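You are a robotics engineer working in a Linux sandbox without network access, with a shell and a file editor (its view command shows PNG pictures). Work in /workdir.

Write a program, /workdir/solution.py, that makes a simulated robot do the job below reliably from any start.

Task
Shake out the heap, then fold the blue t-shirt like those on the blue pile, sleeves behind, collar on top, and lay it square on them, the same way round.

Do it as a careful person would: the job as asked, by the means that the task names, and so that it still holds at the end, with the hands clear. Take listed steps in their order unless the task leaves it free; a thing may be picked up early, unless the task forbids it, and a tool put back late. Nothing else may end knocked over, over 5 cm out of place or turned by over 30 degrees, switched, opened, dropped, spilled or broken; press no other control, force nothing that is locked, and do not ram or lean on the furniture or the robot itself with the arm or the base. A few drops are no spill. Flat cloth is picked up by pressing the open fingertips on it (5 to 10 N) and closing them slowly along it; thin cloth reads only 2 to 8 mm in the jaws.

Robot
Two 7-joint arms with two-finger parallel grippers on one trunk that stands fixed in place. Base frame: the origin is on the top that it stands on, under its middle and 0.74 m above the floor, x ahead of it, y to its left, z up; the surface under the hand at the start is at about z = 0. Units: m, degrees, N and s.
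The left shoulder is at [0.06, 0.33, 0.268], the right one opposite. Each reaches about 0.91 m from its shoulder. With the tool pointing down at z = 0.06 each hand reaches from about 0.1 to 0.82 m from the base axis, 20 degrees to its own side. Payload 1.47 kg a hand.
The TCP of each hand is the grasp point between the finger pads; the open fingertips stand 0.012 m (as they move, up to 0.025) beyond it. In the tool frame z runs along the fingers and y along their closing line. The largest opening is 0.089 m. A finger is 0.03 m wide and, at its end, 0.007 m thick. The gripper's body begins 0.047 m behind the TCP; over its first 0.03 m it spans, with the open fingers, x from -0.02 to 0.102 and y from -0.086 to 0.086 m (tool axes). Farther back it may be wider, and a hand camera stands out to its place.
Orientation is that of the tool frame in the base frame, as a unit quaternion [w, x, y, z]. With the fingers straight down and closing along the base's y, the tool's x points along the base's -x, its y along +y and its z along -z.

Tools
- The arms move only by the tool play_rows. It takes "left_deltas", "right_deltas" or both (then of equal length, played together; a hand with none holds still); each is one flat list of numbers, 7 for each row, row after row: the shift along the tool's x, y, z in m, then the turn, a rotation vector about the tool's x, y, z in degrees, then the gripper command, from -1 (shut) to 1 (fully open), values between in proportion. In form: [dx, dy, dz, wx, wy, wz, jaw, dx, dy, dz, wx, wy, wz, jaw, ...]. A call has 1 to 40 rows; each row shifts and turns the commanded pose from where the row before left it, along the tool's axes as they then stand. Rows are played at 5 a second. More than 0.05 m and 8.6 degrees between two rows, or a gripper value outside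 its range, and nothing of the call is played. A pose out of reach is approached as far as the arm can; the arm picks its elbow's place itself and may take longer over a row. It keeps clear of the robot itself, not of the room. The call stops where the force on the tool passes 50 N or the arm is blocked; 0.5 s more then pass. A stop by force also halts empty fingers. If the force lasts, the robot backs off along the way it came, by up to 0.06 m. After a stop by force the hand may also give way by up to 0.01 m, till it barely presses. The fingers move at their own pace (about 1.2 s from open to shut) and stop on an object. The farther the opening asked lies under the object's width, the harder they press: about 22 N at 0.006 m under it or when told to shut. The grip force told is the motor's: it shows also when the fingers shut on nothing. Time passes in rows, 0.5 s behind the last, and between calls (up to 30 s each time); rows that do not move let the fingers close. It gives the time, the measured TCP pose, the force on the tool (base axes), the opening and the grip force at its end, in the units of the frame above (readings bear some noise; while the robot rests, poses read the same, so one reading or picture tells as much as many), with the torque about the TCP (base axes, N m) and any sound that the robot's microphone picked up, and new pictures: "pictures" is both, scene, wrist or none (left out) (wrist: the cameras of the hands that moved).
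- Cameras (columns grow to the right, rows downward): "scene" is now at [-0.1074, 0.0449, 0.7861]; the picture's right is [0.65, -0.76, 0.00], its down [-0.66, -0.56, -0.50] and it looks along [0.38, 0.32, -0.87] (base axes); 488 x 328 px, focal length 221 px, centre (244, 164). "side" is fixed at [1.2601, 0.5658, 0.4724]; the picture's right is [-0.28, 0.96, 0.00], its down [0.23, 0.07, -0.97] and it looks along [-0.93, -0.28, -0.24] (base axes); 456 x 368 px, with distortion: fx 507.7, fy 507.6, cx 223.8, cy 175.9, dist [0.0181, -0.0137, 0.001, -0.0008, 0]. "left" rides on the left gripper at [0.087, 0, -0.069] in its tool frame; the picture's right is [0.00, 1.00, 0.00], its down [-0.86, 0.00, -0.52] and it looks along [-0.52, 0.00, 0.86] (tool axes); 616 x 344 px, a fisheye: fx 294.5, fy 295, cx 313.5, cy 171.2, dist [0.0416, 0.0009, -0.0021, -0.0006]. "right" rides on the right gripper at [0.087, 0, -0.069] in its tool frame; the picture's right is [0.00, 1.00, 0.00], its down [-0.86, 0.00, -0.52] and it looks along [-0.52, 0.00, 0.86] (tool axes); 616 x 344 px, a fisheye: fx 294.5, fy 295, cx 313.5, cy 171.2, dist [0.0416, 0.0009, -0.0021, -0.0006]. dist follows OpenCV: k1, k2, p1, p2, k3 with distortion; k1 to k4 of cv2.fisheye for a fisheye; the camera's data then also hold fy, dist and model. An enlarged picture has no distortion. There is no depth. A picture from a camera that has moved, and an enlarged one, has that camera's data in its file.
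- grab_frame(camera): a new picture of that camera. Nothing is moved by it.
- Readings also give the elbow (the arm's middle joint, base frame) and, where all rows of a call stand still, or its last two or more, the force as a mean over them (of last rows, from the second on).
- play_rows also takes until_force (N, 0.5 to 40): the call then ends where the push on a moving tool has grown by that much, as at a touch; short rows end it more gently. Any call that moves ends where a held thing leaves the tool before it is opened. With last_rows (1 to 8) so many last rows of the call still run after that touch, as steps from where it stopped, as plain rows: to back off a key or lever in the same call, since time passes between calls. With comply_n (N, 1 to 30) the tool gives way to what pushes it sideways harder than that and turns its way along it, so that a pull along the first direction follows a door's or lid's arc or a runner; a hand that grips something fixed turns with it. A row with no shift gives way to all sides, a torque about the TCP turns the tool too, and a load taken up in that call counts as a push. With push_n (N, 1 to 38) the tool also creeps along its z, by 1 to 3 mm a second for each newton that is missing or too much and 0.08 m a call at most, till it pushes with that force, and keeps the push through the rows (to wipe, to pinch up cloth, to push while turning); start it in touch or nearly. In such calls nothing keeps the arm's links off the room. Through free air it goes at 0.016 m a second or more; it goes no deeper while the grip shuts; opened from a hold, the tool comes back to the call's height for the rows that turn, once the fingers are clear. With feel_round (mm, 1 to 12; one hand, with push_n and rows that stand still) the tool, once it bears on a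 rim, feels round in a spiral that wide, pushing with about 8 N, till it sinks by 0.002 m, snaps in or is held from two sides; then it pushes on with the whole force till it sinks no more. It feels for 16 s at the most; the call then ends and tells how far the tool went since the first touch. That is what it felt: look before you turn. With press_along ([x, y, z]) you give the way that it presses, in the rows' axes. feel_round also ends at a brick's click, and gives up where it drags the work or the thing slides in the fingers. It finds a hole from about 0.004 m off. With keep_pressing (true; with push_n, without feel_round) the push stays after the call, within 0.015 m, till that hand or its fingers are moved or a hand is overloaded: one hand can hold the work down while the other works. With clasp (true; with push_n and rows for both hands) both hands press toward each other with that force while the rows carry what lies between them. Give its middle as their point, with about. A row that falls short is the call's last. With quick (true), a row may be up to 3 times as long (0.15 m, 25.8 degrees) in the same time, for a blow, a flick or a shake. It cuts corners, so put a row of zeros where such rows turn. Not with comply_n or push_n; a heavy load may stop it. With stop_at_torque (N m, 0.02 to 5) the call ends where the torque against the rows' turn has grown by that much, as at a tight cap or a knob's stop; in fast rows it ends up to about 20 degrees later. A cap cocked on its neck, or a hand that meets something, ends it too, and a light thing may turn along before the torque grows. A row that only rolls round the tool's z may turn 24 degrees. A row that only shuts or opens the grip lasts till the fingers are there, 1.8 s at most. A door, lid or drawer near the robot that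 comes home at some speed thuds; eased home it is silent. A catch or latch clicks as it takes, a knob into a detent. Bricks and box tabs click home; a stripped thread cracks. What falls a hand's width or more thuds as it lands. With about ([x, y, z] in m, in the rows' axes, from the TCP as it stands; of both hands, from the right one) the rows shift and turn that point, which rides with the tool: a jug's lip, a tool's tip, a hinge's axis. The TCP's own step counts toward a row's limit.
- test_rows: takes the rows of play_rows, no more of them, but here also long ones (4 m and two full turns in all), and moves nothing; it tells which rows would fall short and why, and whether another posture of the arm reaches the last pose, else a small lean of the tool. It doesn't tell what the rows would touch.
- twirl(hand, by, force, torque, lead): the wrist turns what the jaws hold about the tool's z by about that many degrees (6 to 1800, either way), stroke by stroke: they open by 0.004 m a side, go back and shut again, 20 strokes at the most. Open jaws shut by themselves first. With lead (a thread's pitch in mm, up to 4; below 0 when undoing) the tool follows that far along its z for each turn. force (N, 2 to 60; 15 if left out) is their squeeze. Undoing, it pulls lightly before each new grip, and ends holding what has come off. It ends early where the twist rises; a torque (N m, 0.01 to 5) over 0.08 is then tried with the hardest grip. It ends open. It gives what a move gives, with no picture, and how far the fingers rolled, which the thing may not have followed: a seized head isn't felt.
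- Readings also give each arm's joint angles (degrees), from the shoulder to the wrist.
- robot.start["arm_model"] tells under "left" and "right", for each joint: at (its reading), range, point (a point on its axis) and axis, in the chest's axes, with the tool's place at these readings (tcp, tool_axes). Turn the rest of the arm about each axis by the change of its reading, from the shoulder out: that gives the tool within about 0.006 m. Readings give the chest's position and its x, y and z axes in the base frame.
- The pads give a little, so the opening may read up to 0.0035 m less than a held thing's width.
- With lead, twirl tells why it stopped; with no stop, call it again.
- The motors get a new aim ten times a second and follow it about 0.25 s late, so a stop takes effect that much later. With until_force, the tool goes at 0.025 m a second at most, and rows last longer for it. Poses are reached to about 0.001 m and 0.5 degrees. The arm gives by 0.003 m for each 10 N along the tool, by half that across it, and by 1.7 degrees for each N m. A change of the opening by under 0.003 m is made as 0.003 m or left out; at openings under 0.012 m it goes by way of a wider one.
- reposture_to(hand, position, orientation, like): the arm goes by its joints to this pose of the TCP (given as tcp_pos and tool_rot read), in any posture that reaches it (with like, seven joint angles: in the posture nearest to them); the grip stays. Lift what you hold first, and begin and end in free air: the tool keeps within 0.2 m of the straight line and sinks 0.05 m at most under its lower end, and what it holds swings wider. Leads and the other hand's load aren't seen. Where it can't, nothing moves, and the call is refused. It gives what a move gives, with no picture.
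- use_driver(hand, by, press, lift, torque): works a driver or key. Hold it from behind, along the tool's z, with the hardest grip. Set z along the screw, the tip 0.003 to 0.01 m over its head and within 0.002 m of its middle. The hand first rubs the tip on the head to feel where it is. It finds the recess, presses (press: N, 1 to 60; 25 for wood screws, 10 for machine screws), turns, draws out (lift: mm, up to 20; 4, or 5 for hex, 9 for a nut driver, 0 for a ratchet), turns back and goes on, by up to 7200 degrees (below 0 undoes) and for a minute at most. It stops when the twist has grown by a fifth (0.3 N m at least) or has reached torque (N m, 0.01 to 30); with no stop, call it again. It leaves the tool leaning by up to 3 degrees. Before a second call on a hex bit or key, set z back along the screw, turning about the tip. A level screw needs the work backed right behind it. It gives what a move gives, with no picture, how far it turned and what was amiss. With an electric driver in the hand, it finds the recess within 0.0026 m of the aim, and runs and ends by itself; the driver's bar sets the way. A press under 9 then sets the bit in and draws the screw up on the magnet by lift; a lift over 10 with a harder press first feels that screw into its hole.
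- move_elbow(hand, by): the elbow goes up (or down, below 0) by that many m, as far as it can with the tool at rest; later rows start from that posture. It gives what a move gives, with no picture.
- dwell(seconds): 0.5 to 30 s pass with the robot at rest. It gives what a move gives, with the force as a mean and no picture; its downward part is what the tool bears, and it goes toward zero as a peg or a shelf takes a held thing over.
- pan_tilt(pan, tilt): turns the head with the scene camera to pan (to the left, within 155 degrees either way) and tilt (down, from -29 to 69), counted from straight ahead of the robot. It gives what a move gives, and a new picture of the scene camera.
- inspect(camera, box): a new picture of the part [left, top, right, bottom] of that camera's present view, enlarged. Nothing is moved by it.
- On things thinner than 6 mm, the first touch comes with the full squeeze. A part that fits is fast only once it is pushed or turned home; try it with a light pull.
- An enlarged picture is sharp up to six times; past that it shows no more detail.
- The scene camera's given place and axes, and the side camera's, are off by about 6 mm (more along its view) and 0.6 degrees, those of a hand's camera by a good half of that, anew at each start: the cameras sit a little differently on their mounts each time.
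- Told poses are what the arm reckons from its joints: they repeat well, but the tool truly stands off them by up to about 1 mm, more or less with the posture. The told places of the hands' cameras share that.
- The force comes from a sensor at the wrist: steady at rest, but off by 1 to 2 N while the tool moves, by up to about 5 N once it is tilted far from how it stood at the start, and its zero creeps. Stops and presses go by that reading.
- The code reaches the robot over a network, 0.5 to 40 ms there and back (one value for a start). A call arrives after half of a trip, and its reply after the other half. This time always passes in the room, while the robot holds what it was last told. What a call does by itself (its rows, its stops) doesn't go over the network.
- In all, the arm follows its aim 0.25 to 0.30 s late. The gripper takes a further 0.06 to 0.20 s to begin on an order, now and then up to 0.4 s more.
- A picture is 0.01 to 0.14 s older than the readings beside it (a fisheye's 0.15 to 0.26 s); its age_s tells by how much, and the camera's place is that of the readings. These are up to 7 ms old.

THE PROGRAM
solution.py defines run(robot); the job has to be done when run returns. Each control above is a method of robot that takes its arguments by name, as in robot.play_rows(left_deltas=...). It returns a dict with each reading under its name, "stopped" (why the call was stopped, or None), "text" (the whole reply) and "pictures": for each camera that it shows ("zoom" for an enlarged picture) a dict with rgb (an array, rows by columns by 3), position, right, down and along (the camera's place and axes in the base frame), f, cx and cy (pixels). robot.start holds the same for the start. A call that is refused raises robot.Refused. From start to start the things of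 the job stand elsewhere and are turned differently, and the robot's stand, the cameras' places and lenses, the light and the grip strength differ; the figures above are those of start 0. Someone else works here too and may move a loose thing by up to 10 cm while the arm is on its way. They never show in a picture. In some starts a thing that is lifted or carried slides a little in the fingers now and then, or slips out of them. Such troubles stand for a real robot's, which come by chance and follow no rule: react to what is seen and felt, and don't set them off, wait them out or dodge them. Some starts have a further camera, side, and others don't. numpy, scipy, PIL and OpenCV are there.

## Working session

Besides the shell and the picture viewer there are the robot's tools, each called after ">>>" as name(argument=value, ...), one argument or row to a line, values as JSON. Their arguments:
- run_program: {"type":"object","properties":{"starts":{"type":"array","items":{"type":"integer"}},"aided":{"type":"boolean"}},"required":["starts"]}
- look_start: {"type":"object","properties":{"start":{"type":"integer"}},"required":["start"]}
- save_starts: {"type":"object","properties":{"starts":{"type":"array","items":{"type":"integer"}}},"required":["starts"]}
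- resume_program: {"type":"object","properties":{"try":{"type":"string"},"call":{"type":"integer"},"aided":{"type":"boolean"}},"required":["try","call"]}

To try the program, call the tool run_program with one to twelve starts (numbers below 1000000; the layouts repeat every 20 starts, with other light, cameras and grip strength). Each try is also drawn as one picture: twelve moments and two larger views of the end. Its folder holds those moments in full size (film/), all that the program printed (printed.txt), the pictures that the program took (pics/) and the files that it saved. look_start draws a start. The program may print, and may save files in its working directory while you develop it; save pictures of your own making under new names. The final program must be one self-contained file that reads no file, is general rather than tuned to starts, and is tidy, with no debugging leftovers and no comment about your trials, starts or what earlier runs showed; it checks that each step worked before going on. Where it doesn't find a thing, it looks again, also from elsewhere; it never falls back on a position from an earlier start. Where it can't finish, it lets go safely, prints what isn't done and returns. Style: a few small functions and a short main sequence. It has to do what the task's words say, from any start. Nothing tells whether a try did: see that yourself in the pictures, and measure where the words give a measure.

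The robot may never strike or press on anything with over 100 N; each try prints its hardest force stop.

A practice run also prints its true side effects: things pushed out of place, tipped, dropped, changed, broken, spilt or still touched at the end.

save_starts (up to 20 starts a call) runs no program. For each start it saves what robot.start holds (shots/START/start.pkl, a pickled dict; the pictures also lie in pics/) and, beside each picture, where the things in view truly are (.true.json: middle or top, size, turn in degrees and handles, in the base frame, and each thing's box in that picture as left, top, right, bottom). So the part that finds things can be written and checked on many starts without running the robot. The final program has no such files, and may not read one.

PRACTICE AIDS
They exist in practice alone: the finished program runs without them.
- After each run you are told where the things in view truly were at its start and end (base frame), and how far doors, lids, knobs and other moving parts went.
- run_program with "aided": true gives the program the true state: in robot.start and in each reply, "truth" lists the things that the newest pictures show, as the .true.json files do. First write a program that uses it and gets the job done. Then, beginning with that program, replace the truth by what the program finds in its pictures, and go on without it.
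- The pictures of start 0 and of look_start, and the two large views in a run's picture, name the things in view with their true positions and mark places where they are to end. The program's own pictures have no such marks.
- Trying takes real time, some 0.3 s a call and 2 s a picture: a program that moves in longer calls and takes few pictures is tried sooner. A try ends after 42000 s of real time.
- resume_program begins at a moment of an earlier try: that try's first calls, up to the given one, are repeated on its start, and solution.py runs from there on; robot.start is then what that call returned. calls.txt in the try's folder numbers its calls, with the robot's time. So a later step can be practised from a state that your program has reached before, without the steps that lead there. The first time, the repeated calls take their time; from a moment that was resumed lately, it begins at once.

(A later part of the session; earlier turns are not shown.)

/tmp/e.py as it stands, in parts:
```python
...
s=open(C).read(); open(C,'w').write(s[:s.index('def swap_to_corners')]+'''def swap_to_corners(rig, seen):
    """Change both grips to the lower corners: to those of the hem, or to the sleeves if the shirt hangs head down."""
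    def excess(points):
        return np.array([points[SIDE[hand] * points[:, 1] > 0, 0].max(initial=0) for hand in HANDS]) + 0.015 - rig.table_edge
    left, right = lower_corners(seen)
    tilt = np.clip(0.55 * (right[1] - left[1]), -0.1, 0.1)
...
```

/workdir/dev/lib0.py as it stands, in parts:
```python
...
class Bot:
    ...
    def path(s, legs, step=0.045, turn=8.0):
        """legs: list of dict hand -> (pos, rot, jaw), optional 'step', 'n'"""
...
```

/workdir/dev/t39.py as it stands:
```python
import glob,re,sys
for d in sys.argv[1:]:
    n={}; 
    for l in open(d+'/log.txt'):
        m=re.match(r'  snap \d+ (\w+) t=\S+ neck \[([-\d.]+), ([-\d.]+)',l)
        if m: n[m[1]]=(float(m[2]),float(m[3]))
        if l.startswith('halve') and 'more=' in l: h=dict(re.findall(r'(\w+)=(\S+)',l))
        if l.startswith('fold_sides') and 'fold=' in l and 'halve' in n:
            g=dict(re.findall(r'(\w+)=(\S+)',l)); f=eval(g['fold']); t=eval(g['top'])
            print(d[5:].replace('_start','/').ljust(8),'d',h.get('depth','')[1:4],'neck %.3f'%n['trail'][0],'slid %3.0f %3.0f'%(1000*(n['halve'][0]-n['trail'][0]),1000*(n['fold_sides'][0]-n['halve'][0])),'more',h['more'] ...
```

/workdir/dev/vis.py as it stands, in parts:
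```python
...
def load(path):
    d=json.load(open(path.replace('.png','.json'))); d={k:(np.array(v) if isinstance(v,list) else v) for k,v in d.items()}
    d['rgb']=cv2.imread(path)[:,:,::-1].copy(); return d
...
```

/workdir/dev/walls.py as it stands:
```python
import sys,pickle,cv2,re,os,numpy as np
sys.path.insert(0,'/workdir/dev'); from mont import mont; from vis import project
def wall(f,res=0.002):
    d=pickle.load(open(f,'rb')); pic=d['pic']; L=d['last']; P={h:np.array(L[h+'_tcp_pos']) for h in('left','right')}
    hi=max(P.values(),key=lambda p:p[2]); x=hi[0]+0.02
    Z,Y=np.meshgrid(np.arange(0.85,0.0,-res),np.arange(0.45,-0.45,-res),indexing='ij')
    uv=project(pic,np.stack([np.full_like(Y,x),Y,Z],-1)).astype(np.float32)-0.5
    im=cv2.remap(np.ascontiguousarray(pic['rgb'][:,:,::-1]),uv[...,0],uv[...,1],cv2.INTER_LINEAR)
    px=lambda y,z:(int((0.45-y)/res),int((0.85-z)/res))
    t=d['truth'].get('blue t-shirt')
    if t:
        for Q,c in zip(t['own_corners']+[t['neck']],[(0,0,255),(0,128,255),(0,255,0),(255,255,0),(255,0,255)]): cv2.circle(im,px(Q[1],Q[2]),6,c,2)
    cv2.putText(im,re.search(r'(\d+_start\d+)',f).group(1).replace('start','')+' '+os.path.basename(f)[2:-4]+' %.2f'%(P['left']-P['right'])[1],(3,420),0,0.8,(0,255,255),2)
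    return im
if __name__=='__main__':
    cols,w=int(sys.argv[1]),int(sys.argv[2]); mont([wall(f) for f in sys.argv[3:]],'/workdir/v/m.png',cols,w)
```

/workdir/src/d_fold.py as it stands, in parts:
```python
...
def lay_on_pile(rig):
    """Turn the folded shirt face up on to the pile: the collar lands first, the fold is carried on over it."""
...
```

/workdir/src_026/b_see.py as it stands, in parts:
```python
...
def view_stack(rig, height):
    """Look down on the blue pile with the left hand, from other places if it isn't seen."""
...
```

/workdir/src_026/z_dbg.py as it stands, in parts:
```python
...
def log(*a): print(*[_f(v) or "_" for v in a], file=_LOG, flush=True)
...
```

>>> run_program(
  starts=[300,302,307,308,309,313],
  aided=true,
)

```text
start 300: the program ran to its end; ended at 287 s after 127 calls; force stops 0; side effects: none; picture: runs/027_start300/film.png
truly, at the start (base frame, m): blue t-shirt middle [0.341, 0.198, 0.044], its own corners (two of the hem, then the upper outer ends) [[0.248, 0.19, 0.004], [0.352, 0.216, 0.002], [0.261, 0.073, 0.012], [0.273, 0.257, 0.001]], the middle of its top edge [0.451, 0.166, 0.005], 12% lying open; folded blue t-shirt middle [0.369, 0.521, 0.029], turned 89.0 degrees; folded blue t-shirt middle [0.364, 0.53, 0.009], turned 87.0 degrees
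truly, at the end (base frame, m): blue t-shirt middle [0.399, 0.523, 0.051], its own corners (two of the hem, then the upper outer ends) [[0.234, 0.48, 0.041], [0.263, 0.569, 0.041], [0.361, 0.554, 0.04], [0.343, 0.489, 0.04]], the middle of its top edge [0.216, 0.522, 0.041], 28% lying open; folded blue t-shirt middle [0.369, 0.521, 0.029], turned 89.0 degrees; green shorts middle [0.395, -0.564, 0.04], its own corners (two of the hem, then the upper outer ends) [[0.338, -0.381, 0.031], [0.323, -0.398, 0.042], [0.243, -0.512, 0.034], [0.243, -0.501, 0.043]], the middle of its top edge [0.235, -0.692, 0.049], 33% lying open; folded green shorts middle [0.373, -0.549, 0.024], turned 91.0 degrees; folded blue t-shirt middle [0.364, 0.53, 0.009], turned 87.0 degrees; folded green shorts middle [0.391, -0.534, 0.008], turned 89.0 degrees

start 302: the program ran to its end; ended at 322 s after 143 calls; force stops 0; side effects: none; picture: runs/027_start302/film.png
truly, at the start (base frame, m): blue t-shirt middle [0.358, 0.177, 0.054], its own corners (two of the hem, then the upper outer ends) [[0.44, 0.138, 0.002], [0.415, 0.156, 0.002], [0.446, 0.225, 0.026], [0.435, 0.218, 0.001]], the middle of its top edge [0.328, 0.187, 0.087], 10% lying open; folded blue t-shirt middle [0.353, 0.535, 0.029], turned 89.0 degrees; folded blue t-shirt middle [0.348, 0.545, 0.009], turned 86.0 degrees
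truly, at the end (base frame, m): blue t-shirt middle [0.364, 0.542, 0.05], its own corners (two of the hem, then the upper outer ends) [[0.209, 0.5, 0.041], [0.244, 0.611, 0.046], [0.347, 0.638, 0.04], [0.32, 0.46, 0.041]], the middle of its top edge [0.176, 0.533, 0.041], 29% lying open; green shorts middle [0.395, -0.564, 0.04], its own corners (two of the hem, then the upper outer ends) [[0.338, -0.381, 0.031], [0.323, -0.398, 0.042], [0.243, -0.512, 0.033], [0.243, -0.501, 0.043]], the middle of its top edge [0.235, -0.692, 0.049], 33% lying open; folded blue t-shirt middle [0.353, 0.535, 0.029], turned 89.0 degrees; folded green shorts middle [0.373, -0.549, 0.024], turned 91.0 degrees; folded blue t-shirt middle [0.348, 0.545, 0.009], turned 86.0 degrees; folded green shorts middle [0.391, -0.534, 0.008], turned 89.0 degrees

start 307: the program ran to its end; ended at 328 s after 147 calls; force stops 0; side effects: none; picture: runs/027_start307/film.png
truly, at the start (base frame, m): blue t-shirt middle [0.342, 0.173, 0.054], its own corners (two of the hem, then the upper outer ends) [[0.26, 0.212, 0.002], [0.285, 0.195, 0.002], [0.254, 0.125, 0.026], [0.265, 0.132, 0.001]], the middle of its top edge [0.372, 0.164, 0.087], 10% lying open; folded blue t-shirt middle [0.361, 0.526, 0.029], turned 92.0 degrees; folded blue t-shirt middle [0.354, 0.533, 0.009], turned 89.0 degrees
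truly, at the end (base frame, m): blue t-shirt middle [0.376, 0.523, 0.05], its own corners (two of the hem, then the upper outer ends) [[0.231, 0.464, 0.041], [0.255, 0.622, 0.041], [0.329, 0.558, 0.04], [0.349, 0.432, 0.04]], the middle of its top edge [0.193, 0.501, 0.041], 30% lying open; green shorts middle [0.395, -0.564, 0.04], its own corners (two of the hem, then the upper outer ends) [[0.338, -0.381, 0.031], [0.323, -0.398, 0.042], [0.242, -0.512, 0.033], [0.243, -0.501, 0.043]], the middle of its top edge [0.234, -0.692, 0.049], 33% lying open; folded blue t-shirt middle [0.361, 0.526, 0.029], turned 92.0 degrees; folded green shorts middle [0.373, -0.549, 0.024], turned 91.0 degrees; folded blue t-shirt middle [0.354, 0.533, 0.009], turned 89.0 degrees; folded green shorts middle [0.391, -0.535, 0.008], turned 89.0 degrees

start 308: the program ran to its end; ended at 282 s after 128 calls; force stops 0; side effects: none; picture: runs/027_start308/film.png
truly, at the start (base frame, m): blue t-shirt middle [0.358, 0.177, 0.054], its own corners (two of the hem, then the upper outer ends) [[0.44, 0.138, 0.002], [0.415, 0.156, 0.002], [0.446, 0.225, 0.026], [0.435, 0.218, 0.001]], the middle of its top edge [0.328, 0.187, 0.087], 10% lying open; folded blue t-shirt middle [0.382, 0.528, 0.029], turned 91.0 degrees; folded blue t-shirt middle [0.376, 0.535, 0.009], turned 88.0 degrees
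truly, at the end (base frame, m): blue t-shirt middle [0.413, 0.536, 0.051], its own corners (two of the hem, then the upper outer ends) [[0.265, 0.491, 0.041], [0.268, 0.58, 0.041], [0.357, 0.627, 0.04], [0.376, 0.444, 0.043]], the middle of its top edge [0.228, 0.528, 0.041], 27% lying open; folded blue t-shirt middle [0.382, 0.528, 0.029], turned 91.0 degrees; green shorts middle [0.395, -0.564, 0.04], its own corners (two of the hem, then the upper outer ends) [[0.338, -0.381, 0.031], [0.323, -0.398, 0.042], [0.243, -0.512, 0.034], [0.243, -0.501, 0.043]], the middle of its top edge [0.235, -0.692, 0.049], 33% lying open; folded green shorts middle [0.373, -0.549, 0.024], turned 91.0 degrees; folded blue t-shirt middle [0.376, 0.535, 0.009], turned 88.0 degrees; folded green shorts middle [0.391, -0.534, 0.008], turned 89.0 degrees

start 309: the program ran to its end; ended at 335 s after 157 calls; force stops 0; side effects: staff tee is still touched; picture: runs/027_start309/film.png
truly, at the start (base frame, m): blue t-shirt middle [0.358, 0.152, 0.044], its own corners (two of the hem, then the upper outer ends) [[0.452, 0.16, 0.003], [0.348, 0.134, 0.002], [0.439, 0.278, 0.012], [0.427, 0.093, 0.001]], the middle of its top edge [0.249, 0.184, 0.005], 12% lying open; folded blue t-shirt middle [0.366, 0.506, 0.029], turned 88.0 degrees; folded blue t-shirt middle [0.36, 0.517, 0.009], turned 86.0 degrees
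truly, at the end (base frame, m): blue t-shirt middle [0.421, -0.011, 0.486], its own corners (two of the hem, then the upper outer ends) [[0.515, 0.213, 0.208], [0.388, -0.152, 0.079], [0.426, -0.089, 0.485], [0.4, 0.181, 0.779]], the middle of its top edge [0.436, -0.108, 0.746], 9% lying open
Not done yet: the shirt is twisted.
Not done yet: the shirt is twisted.
Not done yet: the fingers close on nothing.
Not done yet: the shirt is twisted.

start 313: the program ran to its end; ended at 404 s after 173 calls; force stops 0; side effects: none; picture: runs/027_start313/film.png
truly, at the start (base frame, m): blue t-shirt middle [0.358, 0.152, 0.044], its own corners (two of the hem, then the upper outer ends) [[0.452, 0.16, 0.003], [0.348, 0.134, 0.002], [0.439, 0.278, 0.012], [0.427, 0.093, 0.001]], the middle of its top edge [0.249, 0.184, 0.005], 12% lying open; folded blue t-shirt middle [0.374, 0.507, 0.029], turned 95.0 degrees; folded blue t-shirt middle [0.369, 0.51, 0.009], turned 92.0 degrees
truly, at the end (base frame, m): blue t-shirt middle [0.409, 0.517, 0.05], its own corners (two of the hem, then the upper outer ends) [[0.273, 0.449, 0.041], [0.288, 0.6, 0.041], [0.368, 0.554, 0.04], [0.39, 0.414, 0.041]], the middle of its top edge [0.217, 0.513, 0.041], 30% lying open; folded blue t-shirt middle [0.374, 0.507, 0.029], turned 95.0 degrees; green shorts middle [0.395, -0.564, 0.04], its own corners (two of the hem, then the upper outer ends) [[0.338, -0.381, 0.031], [0.323, -0.398, 0.042], [0.242, -0.512, 0.033], [0.243, -0.501, 0.043]], the middle of its top edge [0.234, -0.692, 0.049], 33% lying open; folded green shorts middle [0.373, -0.549, 0.024], turned 91.0 degrees; folded blue t-shirt middle [0.369, 0.51, 0.009], turned 92.0 degrees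; folded green shorts middle [0.391, -0.535, 0.008], turned 89.0 degrees
Not done yet: an arm falls short of its way.
Not done yet: the shirt is twisted.
```

```bash
cd /workdir; python dev/story.py runs/027_*; python dev/t39.py runs/027_*; python dev/t33.py runs/027_* | sed 's/open.*| folded/folded/'; for d in runs/027_*; do echo ${d: -3} $(grep "snap" $d/log.txt | tail -1 | sed 's/.*top/top/') $(grep -h "^lies_well.*fold=" $d/log.txt | sed 's/.*->//') $(grep -h "^fold_sides" $d/log.txt | sed 's/.*shift/shift/'); done; python dev/t22.py last runs/027_start30[0278] runs/027_start313
```

```text
300 DR.78 <7:H002 T203 .66> lowR <9:H002 T301 .44> lowL <11:T201 T301 .63> [d.50 n0] corners <14:H101 H002 .42> [d.66 n0] HALVE@149 more0.039 yaw-1.9 flipped(carry left [-48,) flipped(let_go left [-48,) FOLD_S@190 TAKE_P@202 CHECK True ABORT _ 286 wall 5939.5
302 short(pinch right 0.013) short(carry right 0.018) DR.35 DL.75 <9:H101 T314 .68> lowR <11:H101 H002 .37> [d.58 n2] corners <16:T200 T300 .54> [d.53 n0] corners <19:H102 H002 .41> [d.66 n0] HALVE@178 more0.036 yaw-1.5 flipped(carry right [-44,) flipped(let_go right [-45,) flipped(park left [-124,) flipped(carry left [-47,) flipped(let_go left [-48,) FOLD_S@224 TAKE_P@237 CHECK True ABORT _ 322 wall 6344.1
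307 DR.53 DL.71 <9:H011 T202 .60> lowR <11:H012 T302 .51> lowL <13:T203 T302 .59> [d.42 n2] corners <18:H101 H002 .42> [d.65 n3] HALVE@190 more0.033 yaw-0.3 flipped(carry right [-52,) flipped(let_go right [-52,) flipped(carry left [-48,) flipped(let_go left [-48,) FOLD_S@232 TAKE_P@244 CHECK True ABORT _ 327 wall 6642.6
308 short(carry right 0.021) DR.32 DL.74 <9:H101 T300 .72> lowL <11:T200 T300 .64> [d.46 n2] corners <16:H102 H001 .41> [d.66 n0] HALVE@141 more0.046 yaw0.38 flipped(carry right [-46,) flipped(let_go right [-46,) flipped(park left [-121,) flipped(carry left [-46,) flipped(let_go left [-46,) FOLD_S@187 TAKE_P@198 CHECK True ABORT _ 282 wall 5947.8
309 DR.44 DL.83 <9:T301 H109 .64> lowR <11:T301 T201 .66> lowL <13:H103 T201 .28> MISS(shake_out:is twisted 114.800 0.005@114) DL.77 <16:H103 T301 .63> lowR <18:H103 T201 .30> MISS(shake_out:is twisted 173.300 0.005@173) DL.82 X5/0 X5/0 X5/0 DL.80 <25:H103 T311 .56> lowR <27:H103 H003 .36> ROUND <29:H002 H102 .37> [d.63 n0] corners <32:T303 T228 .32> MISS(shake_out:is twisted 334.800 0.006@334) ABORT _ 334 wall 6861.5
313 DR.46 STOP(pinch an arm) X55/5 DR.65 short(carry left 0.014) <10:T300 T201 .60> lowR <12:T300 H101 .24> MISS(shake_out:is twisted 99.900 0.010@99.) DL.50 DR.71 <17:H002 T201 .70> lowR <19:H002 T301 .46> lowL <21:T201 T301 .64> [d.50 n0] corners <24:H102 H001 .40> [d.67 n0] HALVE@263 more0.027 yaw-2.2 flipped(carry right [-37,) flipped(let_go right [-37,) flipped(park left [-121,) FOLD_S@307 TAKE_P@319 CHECK True ABORT _ 403 wall 7402.0
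027/300  d .66 neck 0.580 slid   0  -4 more 39 err  -3 n-f 0.350 yaw -1.9
027/302  d .66 neck 0.568 slid   0  -6 more 36 err  -4 n-f 0.350 yaw -1.5
027/307  d .65 neck 0.586 slid   0  -6 more 33 err   0 n-f 0.346 yaw -0.3
027/308  d .66 neck 0.556 slid   0  -3 more 46 err   1 n-f 0.345 yaw 0.38
027/313  d .67 neck 0.553 slid   0  -6 more 27 err  -2 n-f 0.349 yaw -2.2
start300 L 355 folded [94, 102, 111, 115] [159, 160, 155, 149] w [253, 262, 266, 264] | pile w [268, 286, 290, 286] mid [5, 1, -6, -9]
start302 L 349 folded [109, 111, 115, 128] [152, 155, 145, 139] w [260, 266, 260, 267] | pile w [270, 274, 288, 288] mid [8, 6, 4, 0]
start307 L 351 folded [103, 108, 119, 126] [157, 157, 150, 143] w [260, 266, 269, 269] | pile w [266, 284, 298, 302] mid [4, -4, -9, -9]
start308 L 353 folded [87, 94, 101, 103] [167, 167, 157, 146] w [254, 261, 257, 249] | pile w [264, 266, 270, 266] mid [3, 6, 1, 0]
start313 L 352 folded [102, 107, 111, 117] [162, 160, 149, 134] w [264, 267, 260, 251] | pile w [290, 295, 298, 297] mid [2, 5, 9, 7]
300 top 0.076 True fold=0.006 left=0.003 right=0.012 sticking_out=0.007 logo_off=[0.022,0.009] shift=[0.0,-0.002]
302 top 0.071 True fold=-0.006 left=0.007 right=0.003 sticking_out=0.009 logo_off=[-0.017,-0.007] shift=[0.0,0.006]
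307 top 0.079 True fold=-0.006 left=0.001 right=0.022 sticking_out=0.011 logo_off=[-0.01,-0.017] shift=[0.0,0.006]
308 top 0.072 True fold=0.014 left=-0.001 right=-0.005 sticking_out=0.005 logo_off=[0.014,0.007] shift=[0.0,-0.01]
309 top 0.788
313 top 0.075 True fold=0.021 left=0.016 right=-0.001 sticking_out=0.007 logo_off=[0.013,0.014] shift=[0.0,0.001]
```

View /workdir/v/m.png

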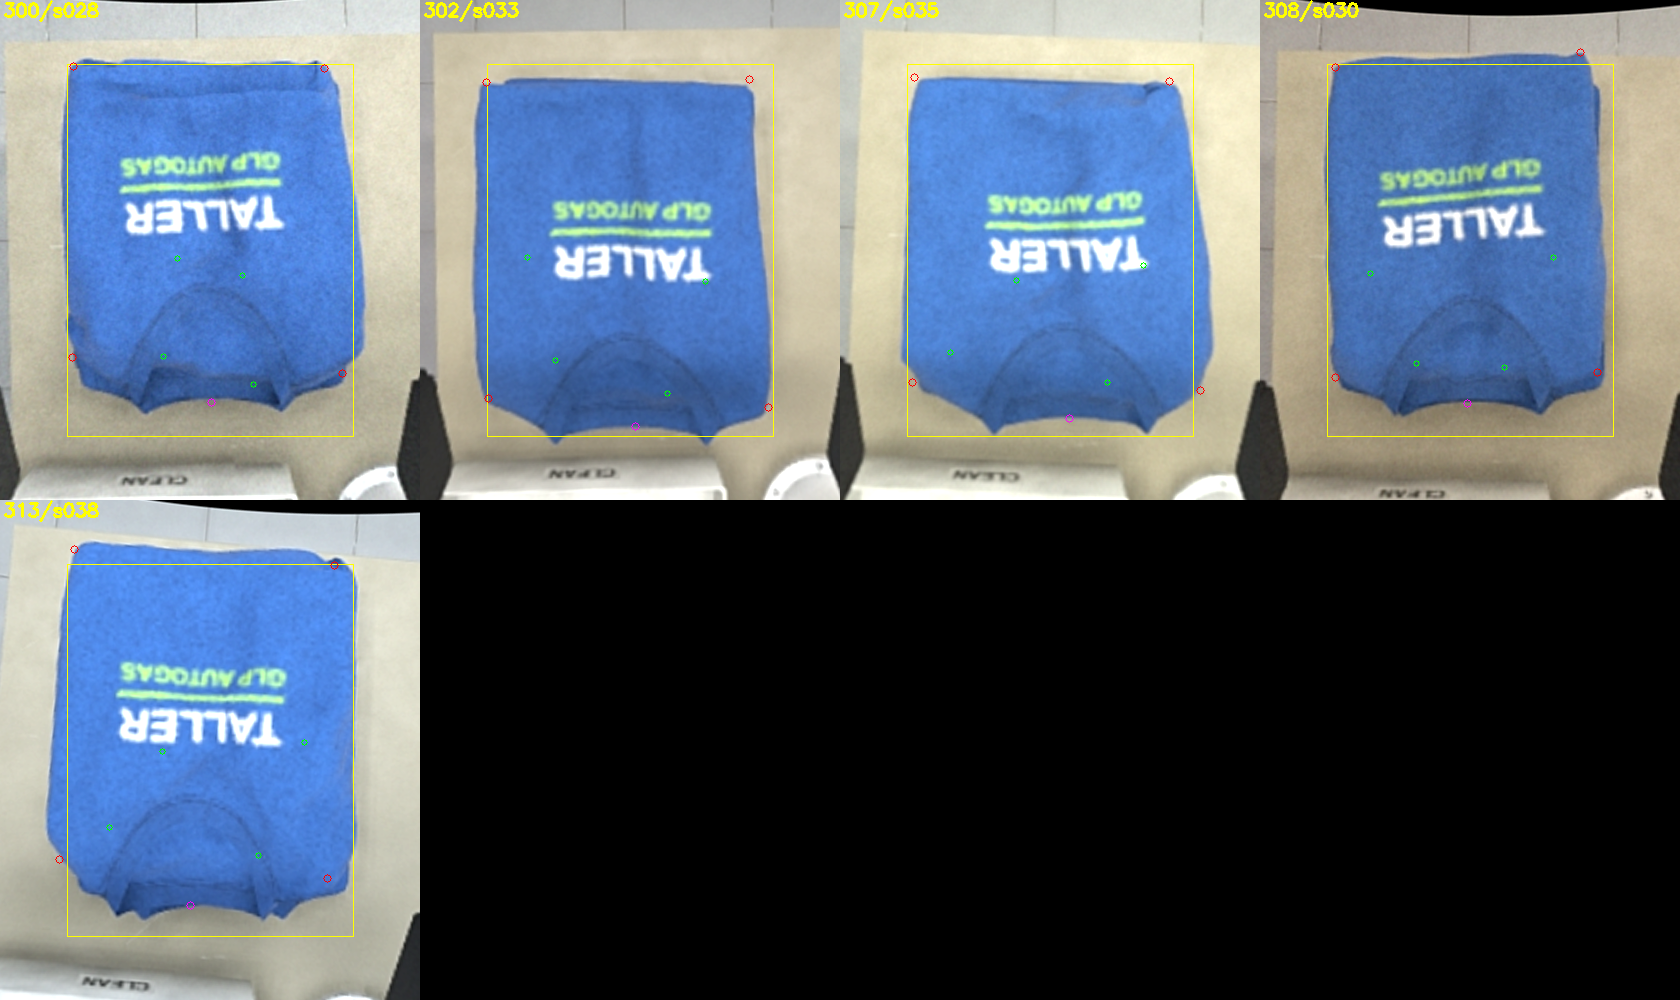

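```bash
cd /workdir && sed -n '/^halve/,/^fold_sides/p' runs/027_start308/log.txt | cut -c1-150; sed -n '/^halve/,/^fold_sides/p' runs/027_start300/log.txt | cut -c1-150;  python dev/orth.py 3 560 runs/027_start308/s02[0-3]* runs/027_start308/s025* runs/027_start300/s023*
```

```text
halve t=141.9 w=0.0452,0.0452 ->None depth=0.664 more=0.046 fold=[0.207,-0.004] span=0.410 yaw=0.382
  snap 19 fold_sides t=141.9 neck [0.556, -0.004, 0.002] top 0.029
ends_of t=141.9 w=0.0452,0.0452 ->([0.208,0.001],[0.568,-0.001]) inside=[0.248,-0.002] fold=[0.208,0.001]
  snap 20 find t=141.9 neck [0.556, -0.004, 0.002] top 0.029
  force 0.005 7.300
  force 0.005 7.800
pinch t=147.1 w=0.0044,0.0448 ->True
  snap 21 find t=148.5 neck [0.555, -0.006, 0.002] top 0.041
  force 0.006 5.500
  force 0.006 5.400
pinch t=152.6 w=0.004,0.0032 ->True
  flipped carry right [-46, -31, 113, 136, 14, 53, 55]
  flipped let_go right [-46, -31, 113, 136, 14, 53, 55]
  flipped park left [-121, 45, 127, 117, -35, 94, -7]
  reposture left 165.500
  snap 22 fold_sides t=165.5 neck [0.553, -0.01, 0.002] top 0.039
  snap 23 find t=165.5 neck [0.553, -0.01, 0.002] top 0.039
  force 0.004 5.900
  force 0.005 8.200
pinch t=170.6 w=0.04,0.0044 ->True
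  snap 24 find t=172.7 neck [0.548, 0.0, 0.002] top 0.043
  force 0.006 7.100
  force 0.006 5.400
pinch t=176.6 w=0.0024,0.004 ->True
  flipped carry left [-46, -31, 114, 135, 14, 53, 55]
  flipped let_go left [-46, -31, 114, 135, 14, 53, 55]
  reposture right 187.600
fold_sides t=187.6 w=0.0396,0.04 ->None fold=[0.208,0.001] top=[0.568,-0.001] middle=[0.388,0.0] shift=[0.0,-0.01]
halve t=149.6 w=0.0452,0.0445 ->None depth=0.668 more=0.039 fold=[0.229,-0.007] span=0.418 yaw=-1.909
  snap 17 fold_sides t=149.6 neck [0.58, -0.022, 0.002] top 0.029
ends_of t=149.6 w=0.0452,0.0445 ->([0.226,-0.005],[0.59,-0.02]) inside=[0.266,-0.011] fold=[0.226,-0.005]
  snap 18 find t=149.6 neck [0.58, -0.022, 0.002] top 0.029
  force 0.003 7.400
  force 0.004 7.700
  slow pinch 1 rows 2.300
pinch t=155.9 w=0.0036,0.0445 ->True
  snap 19 find t=158.0 neck [0.576, -0.026, 0.005] top 0.03
  force 0.005 8.200
  force 0.006 7.800
pinch t=161.5 w=0.0036,0.0036 ->True
  reposture left 171.900
  snap 20 fold_sides t=171.9 neck [0.576, -0.028, 0.002] top 0.043
  snap 21 find t=171.9 neck [0.576, -0.028, 0.002] top 0.043
  force 0.003 4.200
  force 0.004 4.200
pinch t=176.8 w=0.0396,0.0036 ->True
  snap 22 find t=178.2 neck [0.573, -0.022, 0.002] top 0.043
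  force 0.005 6.500
  force 0.005 7.600
pinch t=182.1 w=0.0036,0.0032 ->True
  flipped carry left [-48, -29, 113, 137, 11, 51, 52]
  flipped let_go left [-48, -29, 113, 138, 11, 51, 52]
fold_sides t=190.5 w=0.0404,0.0404 ->None fold=[0.226,-0.005] top=[0.59,-0.02] middle=[0.408,-0.012] shift=[0.0,-0.002]
```

View /workdir/v/m.png

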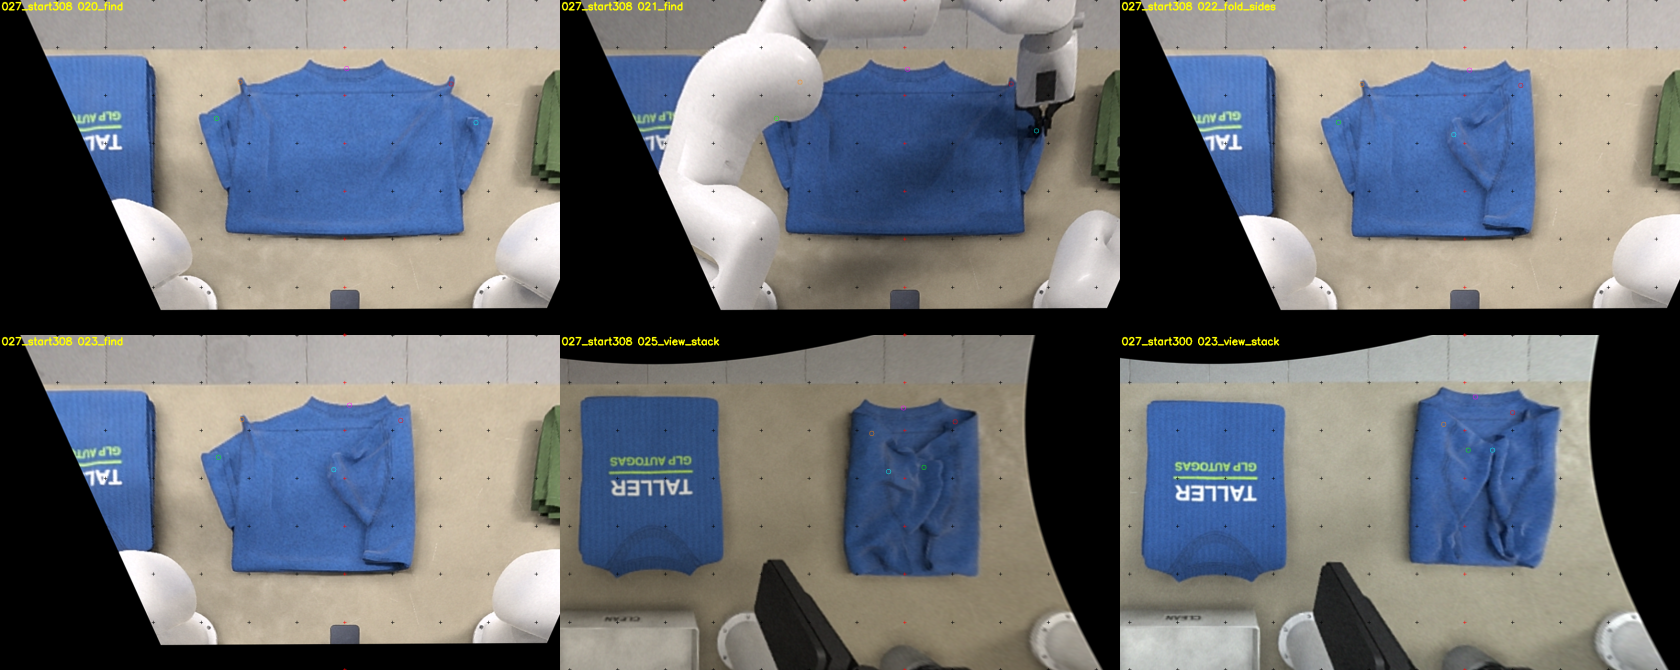

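```bash
cd /workdir && python - <<'E'
import pickle,glob,sys,numpy as np,re
sys.path.insert(0,'dev'); import kin
for f in glob.glob('runs/027_start308/s02[14]*')+glob.glob('runs/027_start300/s019*'):
    L=pickle.load(open(f,'rb'))['last']; print(f[-18:],*[(np.round(L[h+'_joint angles']).astype(int).tolist(),np.round(L[h+'_elbow'],2).tolist()) for h in('left','right')])
for h,q in ('right',[-46,-31,113,136,14,53,55]),('left',[-121,45,127,117,-35,94,-7]): print(h,kin.fk(h,np.array(q,float),True)[2][2:5].round(2).tolist())
for d in sorted(glob.glob('runs/02[567]_*')):
    t=open(d+'/log.txt').read()
    if 'CHECK' not in t: continue
    T=pickle.load(open(sorted(glob.glob(d+'/s*view_stack.pkl'))[-1],'rb'))['truth']; s,p=T['blue t-shirt'],T['folded blue t-shirt']
    a=np.radians(p['yaw']-90); A=np.array([[np.cos(a),-np.sin(a)],[np.sin(a),np.cos(a)]]); loc=lambda q:(np.array(q[:2])-p['centre'][:2])@A
    C=np.array(sorted([loc(q).tolist() for q in s['corners']]))
    hf=re.findall(r'hangs_folded.*length=(\S+) top=(\S+) bottom=(\S+)',t)[-1]
    H=pickle.load(open(sorted(glob.glob(d+'/s*lay_on_pile.pkl'))[-1],'rb')); g=np.mean([H['last'][h+'_tcp_pos'] for h in('left','right')],0); n=H['truth']['blue t-shirt']['neck']
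    print(d[5:].replace('_start','/'),'pile x%.3f y%.3f'%tuple(p['centre'][:2]),'neck %.3f %6.3f'%tuple(loc(s['neck'])),'fold %.3f'%C[2:,0].mean(),'len',hf[0],'bot',hf[2],'hang %.3f %.3f'%(g[2]-n[2],n[0]-g[0]),'rep',t[t.rindex('\nhalve'):].count('reposture'),re.findall(r'GRIPS (.*)',t)[-1])
E
```

```text
t308/s024_find.pkl ([-22, -48, 4, 166, 4, 62, -20], [-0.11, 0.26, 0.5]) ([33, 68, 37, 54, -9, 66, 50], [0.28, -0.14, 0.34])
t308/s021_find.pkl ([31, 71, 44, 54, -18, 64, 52], [0.29, 0.15, 0.33]) ([-30, -49, 12, 166, 10, 63, -27], [-0.1, -0.23, 0.5])
t300/s019_find.pkl ([32, 69, 40, 54, -13, 66, 48], [0.29, 0.15, 0.33]) ([-12, -48, -6, 166, -5, 63, -11], [-0.12, -0.3, 0.5])
right [[-0.04, -0.22, 0.52], [-0.02, -0.18, 0.51], [0.17, 0.01, 0.28]]
left [[-0.05, 0.51, 0.48], [0.0, 0.51, 0.5], [0.34, 0.47, 0.58]]
025/208 pile x0.382 y0.528 neck -0.176  0.029 fold 0.184 len 0.365 bot -0.375 hang 0.371 -0.020 rep 1 0.0069 0.0069
025/212 pile x0.376 y0.542 neck -0.154  0.003 fold 0.193 len 0.361 bot -0.351 hang 0.358 -0.020 rep 1 0.0067 0.007
025/213 pile x0.374 y0.507 neck -0.175 -0.030 fold 0.159 len 0.356 bot -0.338 hang 0.362 -0.008 rep 2 0.0056 0.0068
025/214 pile x0.378 y0.507 neck -0.151 -0.008 fold 0.203 len 0.370 bot -0.368 hang 0.355 -0.032 rep 1 0.0065 0.0073
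025/215 pile x0.385 y0.504 neck -0.169 -0.005 fold 0.177 len 0.363 bot -0.365 hang 0.358 -0.028 rep 0 0.0065 0.0068
025/218 pile x0.373 y0.537 neck -0.181  0.003 fold 0.174 len 0.358 bot -0.336 hang 0.365 -0.008 rep 0 0.0065 0.0068
026/203 pile x0.351 y0.543 neck -0.160 -0.003 fold 0.202 len 0.375 bot -0.357 hang 0.365 -0.021 rep 2 0.0095 0.0065
026/205 pile x0.371 y0.505 neck -0.157  0.003 fold 0.189 len 0.352 bot -0.318 hang 0.344 -0.010 rep 0 0.0068 0.0076
026/210 pile x0.353 y0.530 neck -0.184 -0.015 fold 0.169 len 0.345 bot -0.323 hang 0.367 -0.003 rep 0 0.0064 0.0061
026/211 pile x0.367 y0.502 neck -0.167 -0.005 fold 0.181 len 0.359 bot -0.373 hang 0.352 -0.034 rep 0 0.0084 0.0072
026/216 pile x0.373 y0.492 neck -0.181 -0.000 fold 0.171 len 0.358 bot -0.344 hang 0.363 -0.015 rep 0 0.0072 0.0075
026/219 pile x0.378 y0.483 neck -0.169 -0.003 fold 0.185 len 0.356 bot -0.346 hang 0.362 -0.015 rep 1 0.0065 0.0083
027/300 pile x0.369 y0.521 neck -0.153 -0.002 fold 0.182 len 0.357 bot -0.335 hang 0.354 -0.017 rep 1 0.0072 0.006
027/302 pile x0.353 y0.535 neck -0.177 -0.005 fold 0.169 len 0.354 bot -0.363 hang 0.357 -0.027 rep 2 0.008 0.0088
027/307 pile x0.361 y0.526 neck -0.169 -0.019 fold 0.171 len 0.356 bot -0.347 hang 0.352 -0.021 rep 2 0.0068 0.0065
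027/308 pile x0.382 y0.528 neck -0.154  0.003 fold 0.190 len 0.354 bot -0.351 hang 0.346 -0.030 rep 2 0.0076 0.0076
027/313 pile x0.374 y0.507 neck -0.156  0.020 fold 0.193 len 0.361 bot -0.363 hang 0.351 -0.028 rep 1 0.008 0.008
```

```bash
cd /workdir && python - <<'E'
import pickle,glob,sys,numpy as np,re
for d in sorted(glob.glob('runs/025_*')):
    t=open(d+'/log.txt').read()
    if 'CHECK' not in t: continue
    fs=sorted(glob.glob(d+'/s*.pkl')); i=[k for k,f in enumerate(fs) if 'lay_on' in f][-1]; out=[]
    for f in fs[i+1:i+3]+fs[-1:]:
        T=pickle.load(open(f,'rb'))['truth']; s,p=T['blue t-shirt'],T['folded blue t-shirt']
        a=np.radians(p['yaw']-90); A=np.array([[np.cos(a),-np.sin(a)],[np.sin(a),np.cos(a)]]); loc=lambda q:(np.array(q[:2])-p['centre'][:2])@A
        C=np.array(sorted([loc(q).tolist() for q in s['corners']]))
        out.append('%s neck %.3f hem %.3f mid %.3f fold %.3f top %.3f'%(f[-14:-4].split('_')[-1],loc(s['neck'])[0],np.mean([loc(q)[0] for q in s['own_corners'][:2]]),loc(s['centre'])[0],C[2:,0].mean(),s['top_z']))
    print(d[-3:],' | '.join(out))
E
python dev/hmap.py 3 620 $(for d in runs/027_start30[0278] runs/027_start313; do ls $d/s*_scan.pkl | head -1; done)
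```

```text
208 scan neck -0.176 hem -0.089 mid 0.020 fold 0.183 top 0.089 | go neck -0.176 hem -0.089 mid 0.023 fold 0.186 top 0.089 | stack neck -0.176 hem -0.089 mid 0.023 fold 0.184 top 0.080
212 scan neck -0.161 hem -0.109 mid 0.024 fold 0.167 top 0.087 | go neck -0.154 hem -0.104 mid 0.035 fold 0.195 top 0.083 | stack neck -0.154 hem -0.105 mid 0.034 fold 0.193 top 0.074
213 scan neck -0.179 hem -0.104 mid 0.016 fold 0.160 top 0.092 | go neck -0.178 hem -0.104 mid 0.020 fold 0.162 top 0.094 | stack neck -0.175 hem -0.103 mid 0.019 fold 0.159 top 0.082
214 scan neck -0.159 hem -0.100 mid 0.032 fold 0.166 top 0.090 | go neck -0.151 hem -0.091 mid 0.045 fold 0.200 top 0.083 | stack neck -0.151 hem -0.092 mid 0.044 fold 0.203 top 0.074
215 scan neck -0.173 hem -0.132 mid 0.014 fold 0.149 top 0.096 | go neck -0.169 hem -0.128 mid 0.021 fold 0.178 top 0.079 | stack neck -0.169 hem -0.128 mid 0.021 fold 0.177 top 0.071
218 scan neck -0.183 hem -0.098 mid 0.012 fold 0.160 top 0.082 | go neck -0.182 hem -0.097 mid 0.016 fold 0.175 top 0.080 | stack neck -0.181 hem -0.095 mid 0.016 fold 0.174 top 0.070
027_300/026 med64 p5 47 p95 73 p99 79 top76
027_302/031 med59 p5 46 p95 67 p99 70 top71
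027_307/033 med61 p5 49 p95 70 p99 74 top79
027_308/028 med61 p5 49 p95 70 p99 71 top72
027_313/036 med65 p5 53 p95 76 p99 80 top75
```

View /workdir/v/m.png

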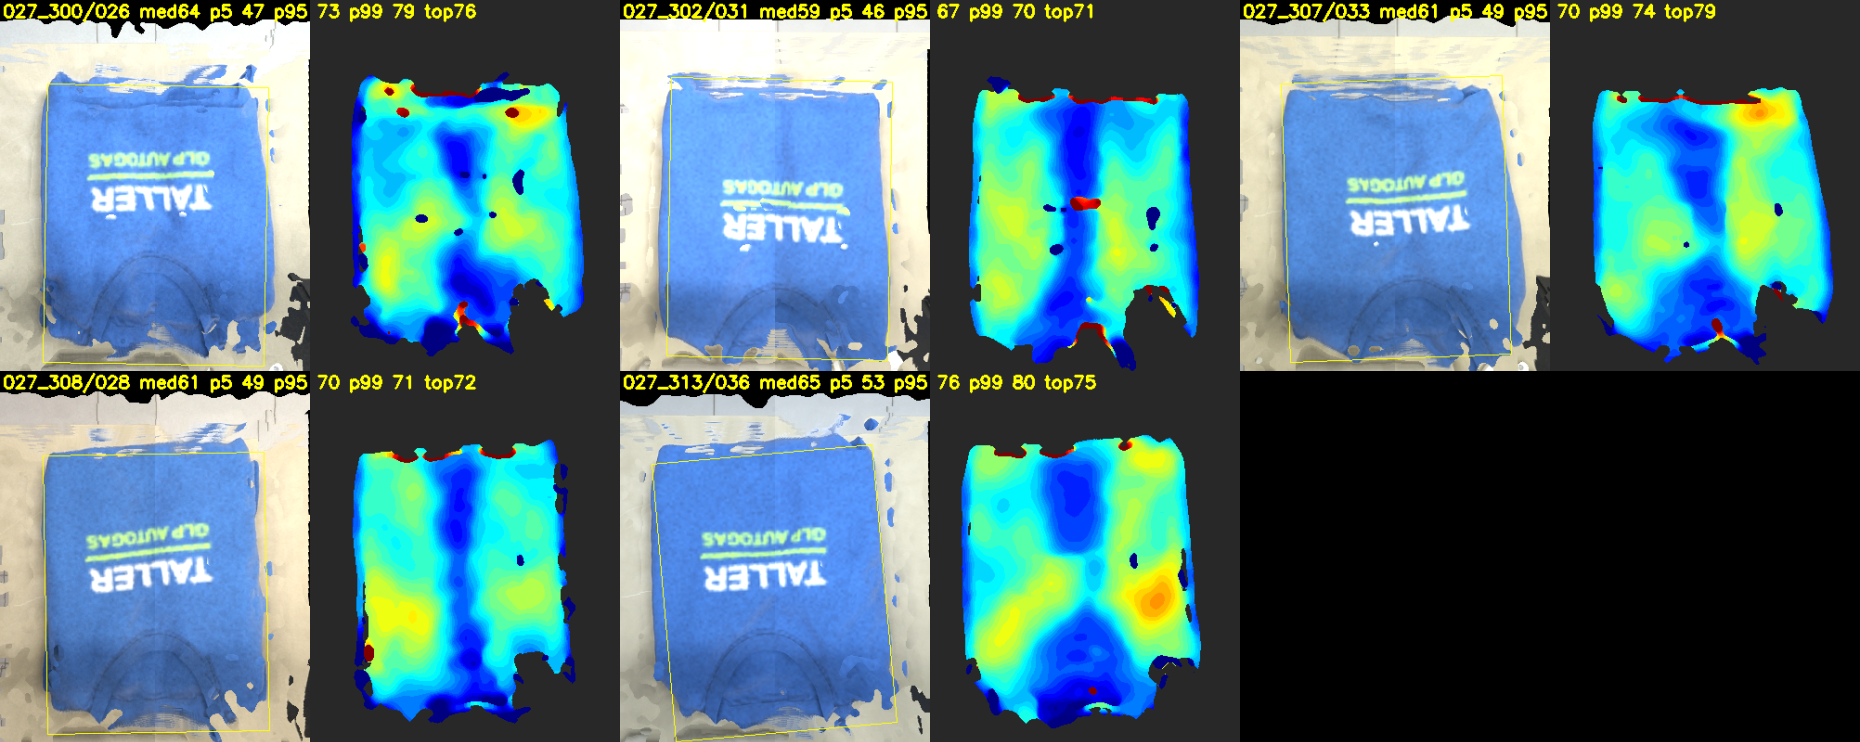

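```bash
cd /workdir && python dev/walls.py 7 260 $(ls runs/027_start309/s*{spread,dangle}.pkl | sort | tail -n +3) $(ls runs/027_start313/s*{spread,dangle}.pkl | sort | sed -n 2,4p); cp v/m.png v/a.png; python dev/orth.py 4 440 runs/027_start309/s0{10,12,15,17,20,21,22,26,28}* runs/027_start313/s0{06,09,11}*; grep -A2 "TEXT" runs/027_start313/log.txt | grep STOP
```

```text
  STOP pinch an arm falls short of its way left [0.475,-0.156,0.051] [30, 46, 28, 81, -23, 59, -32]
```

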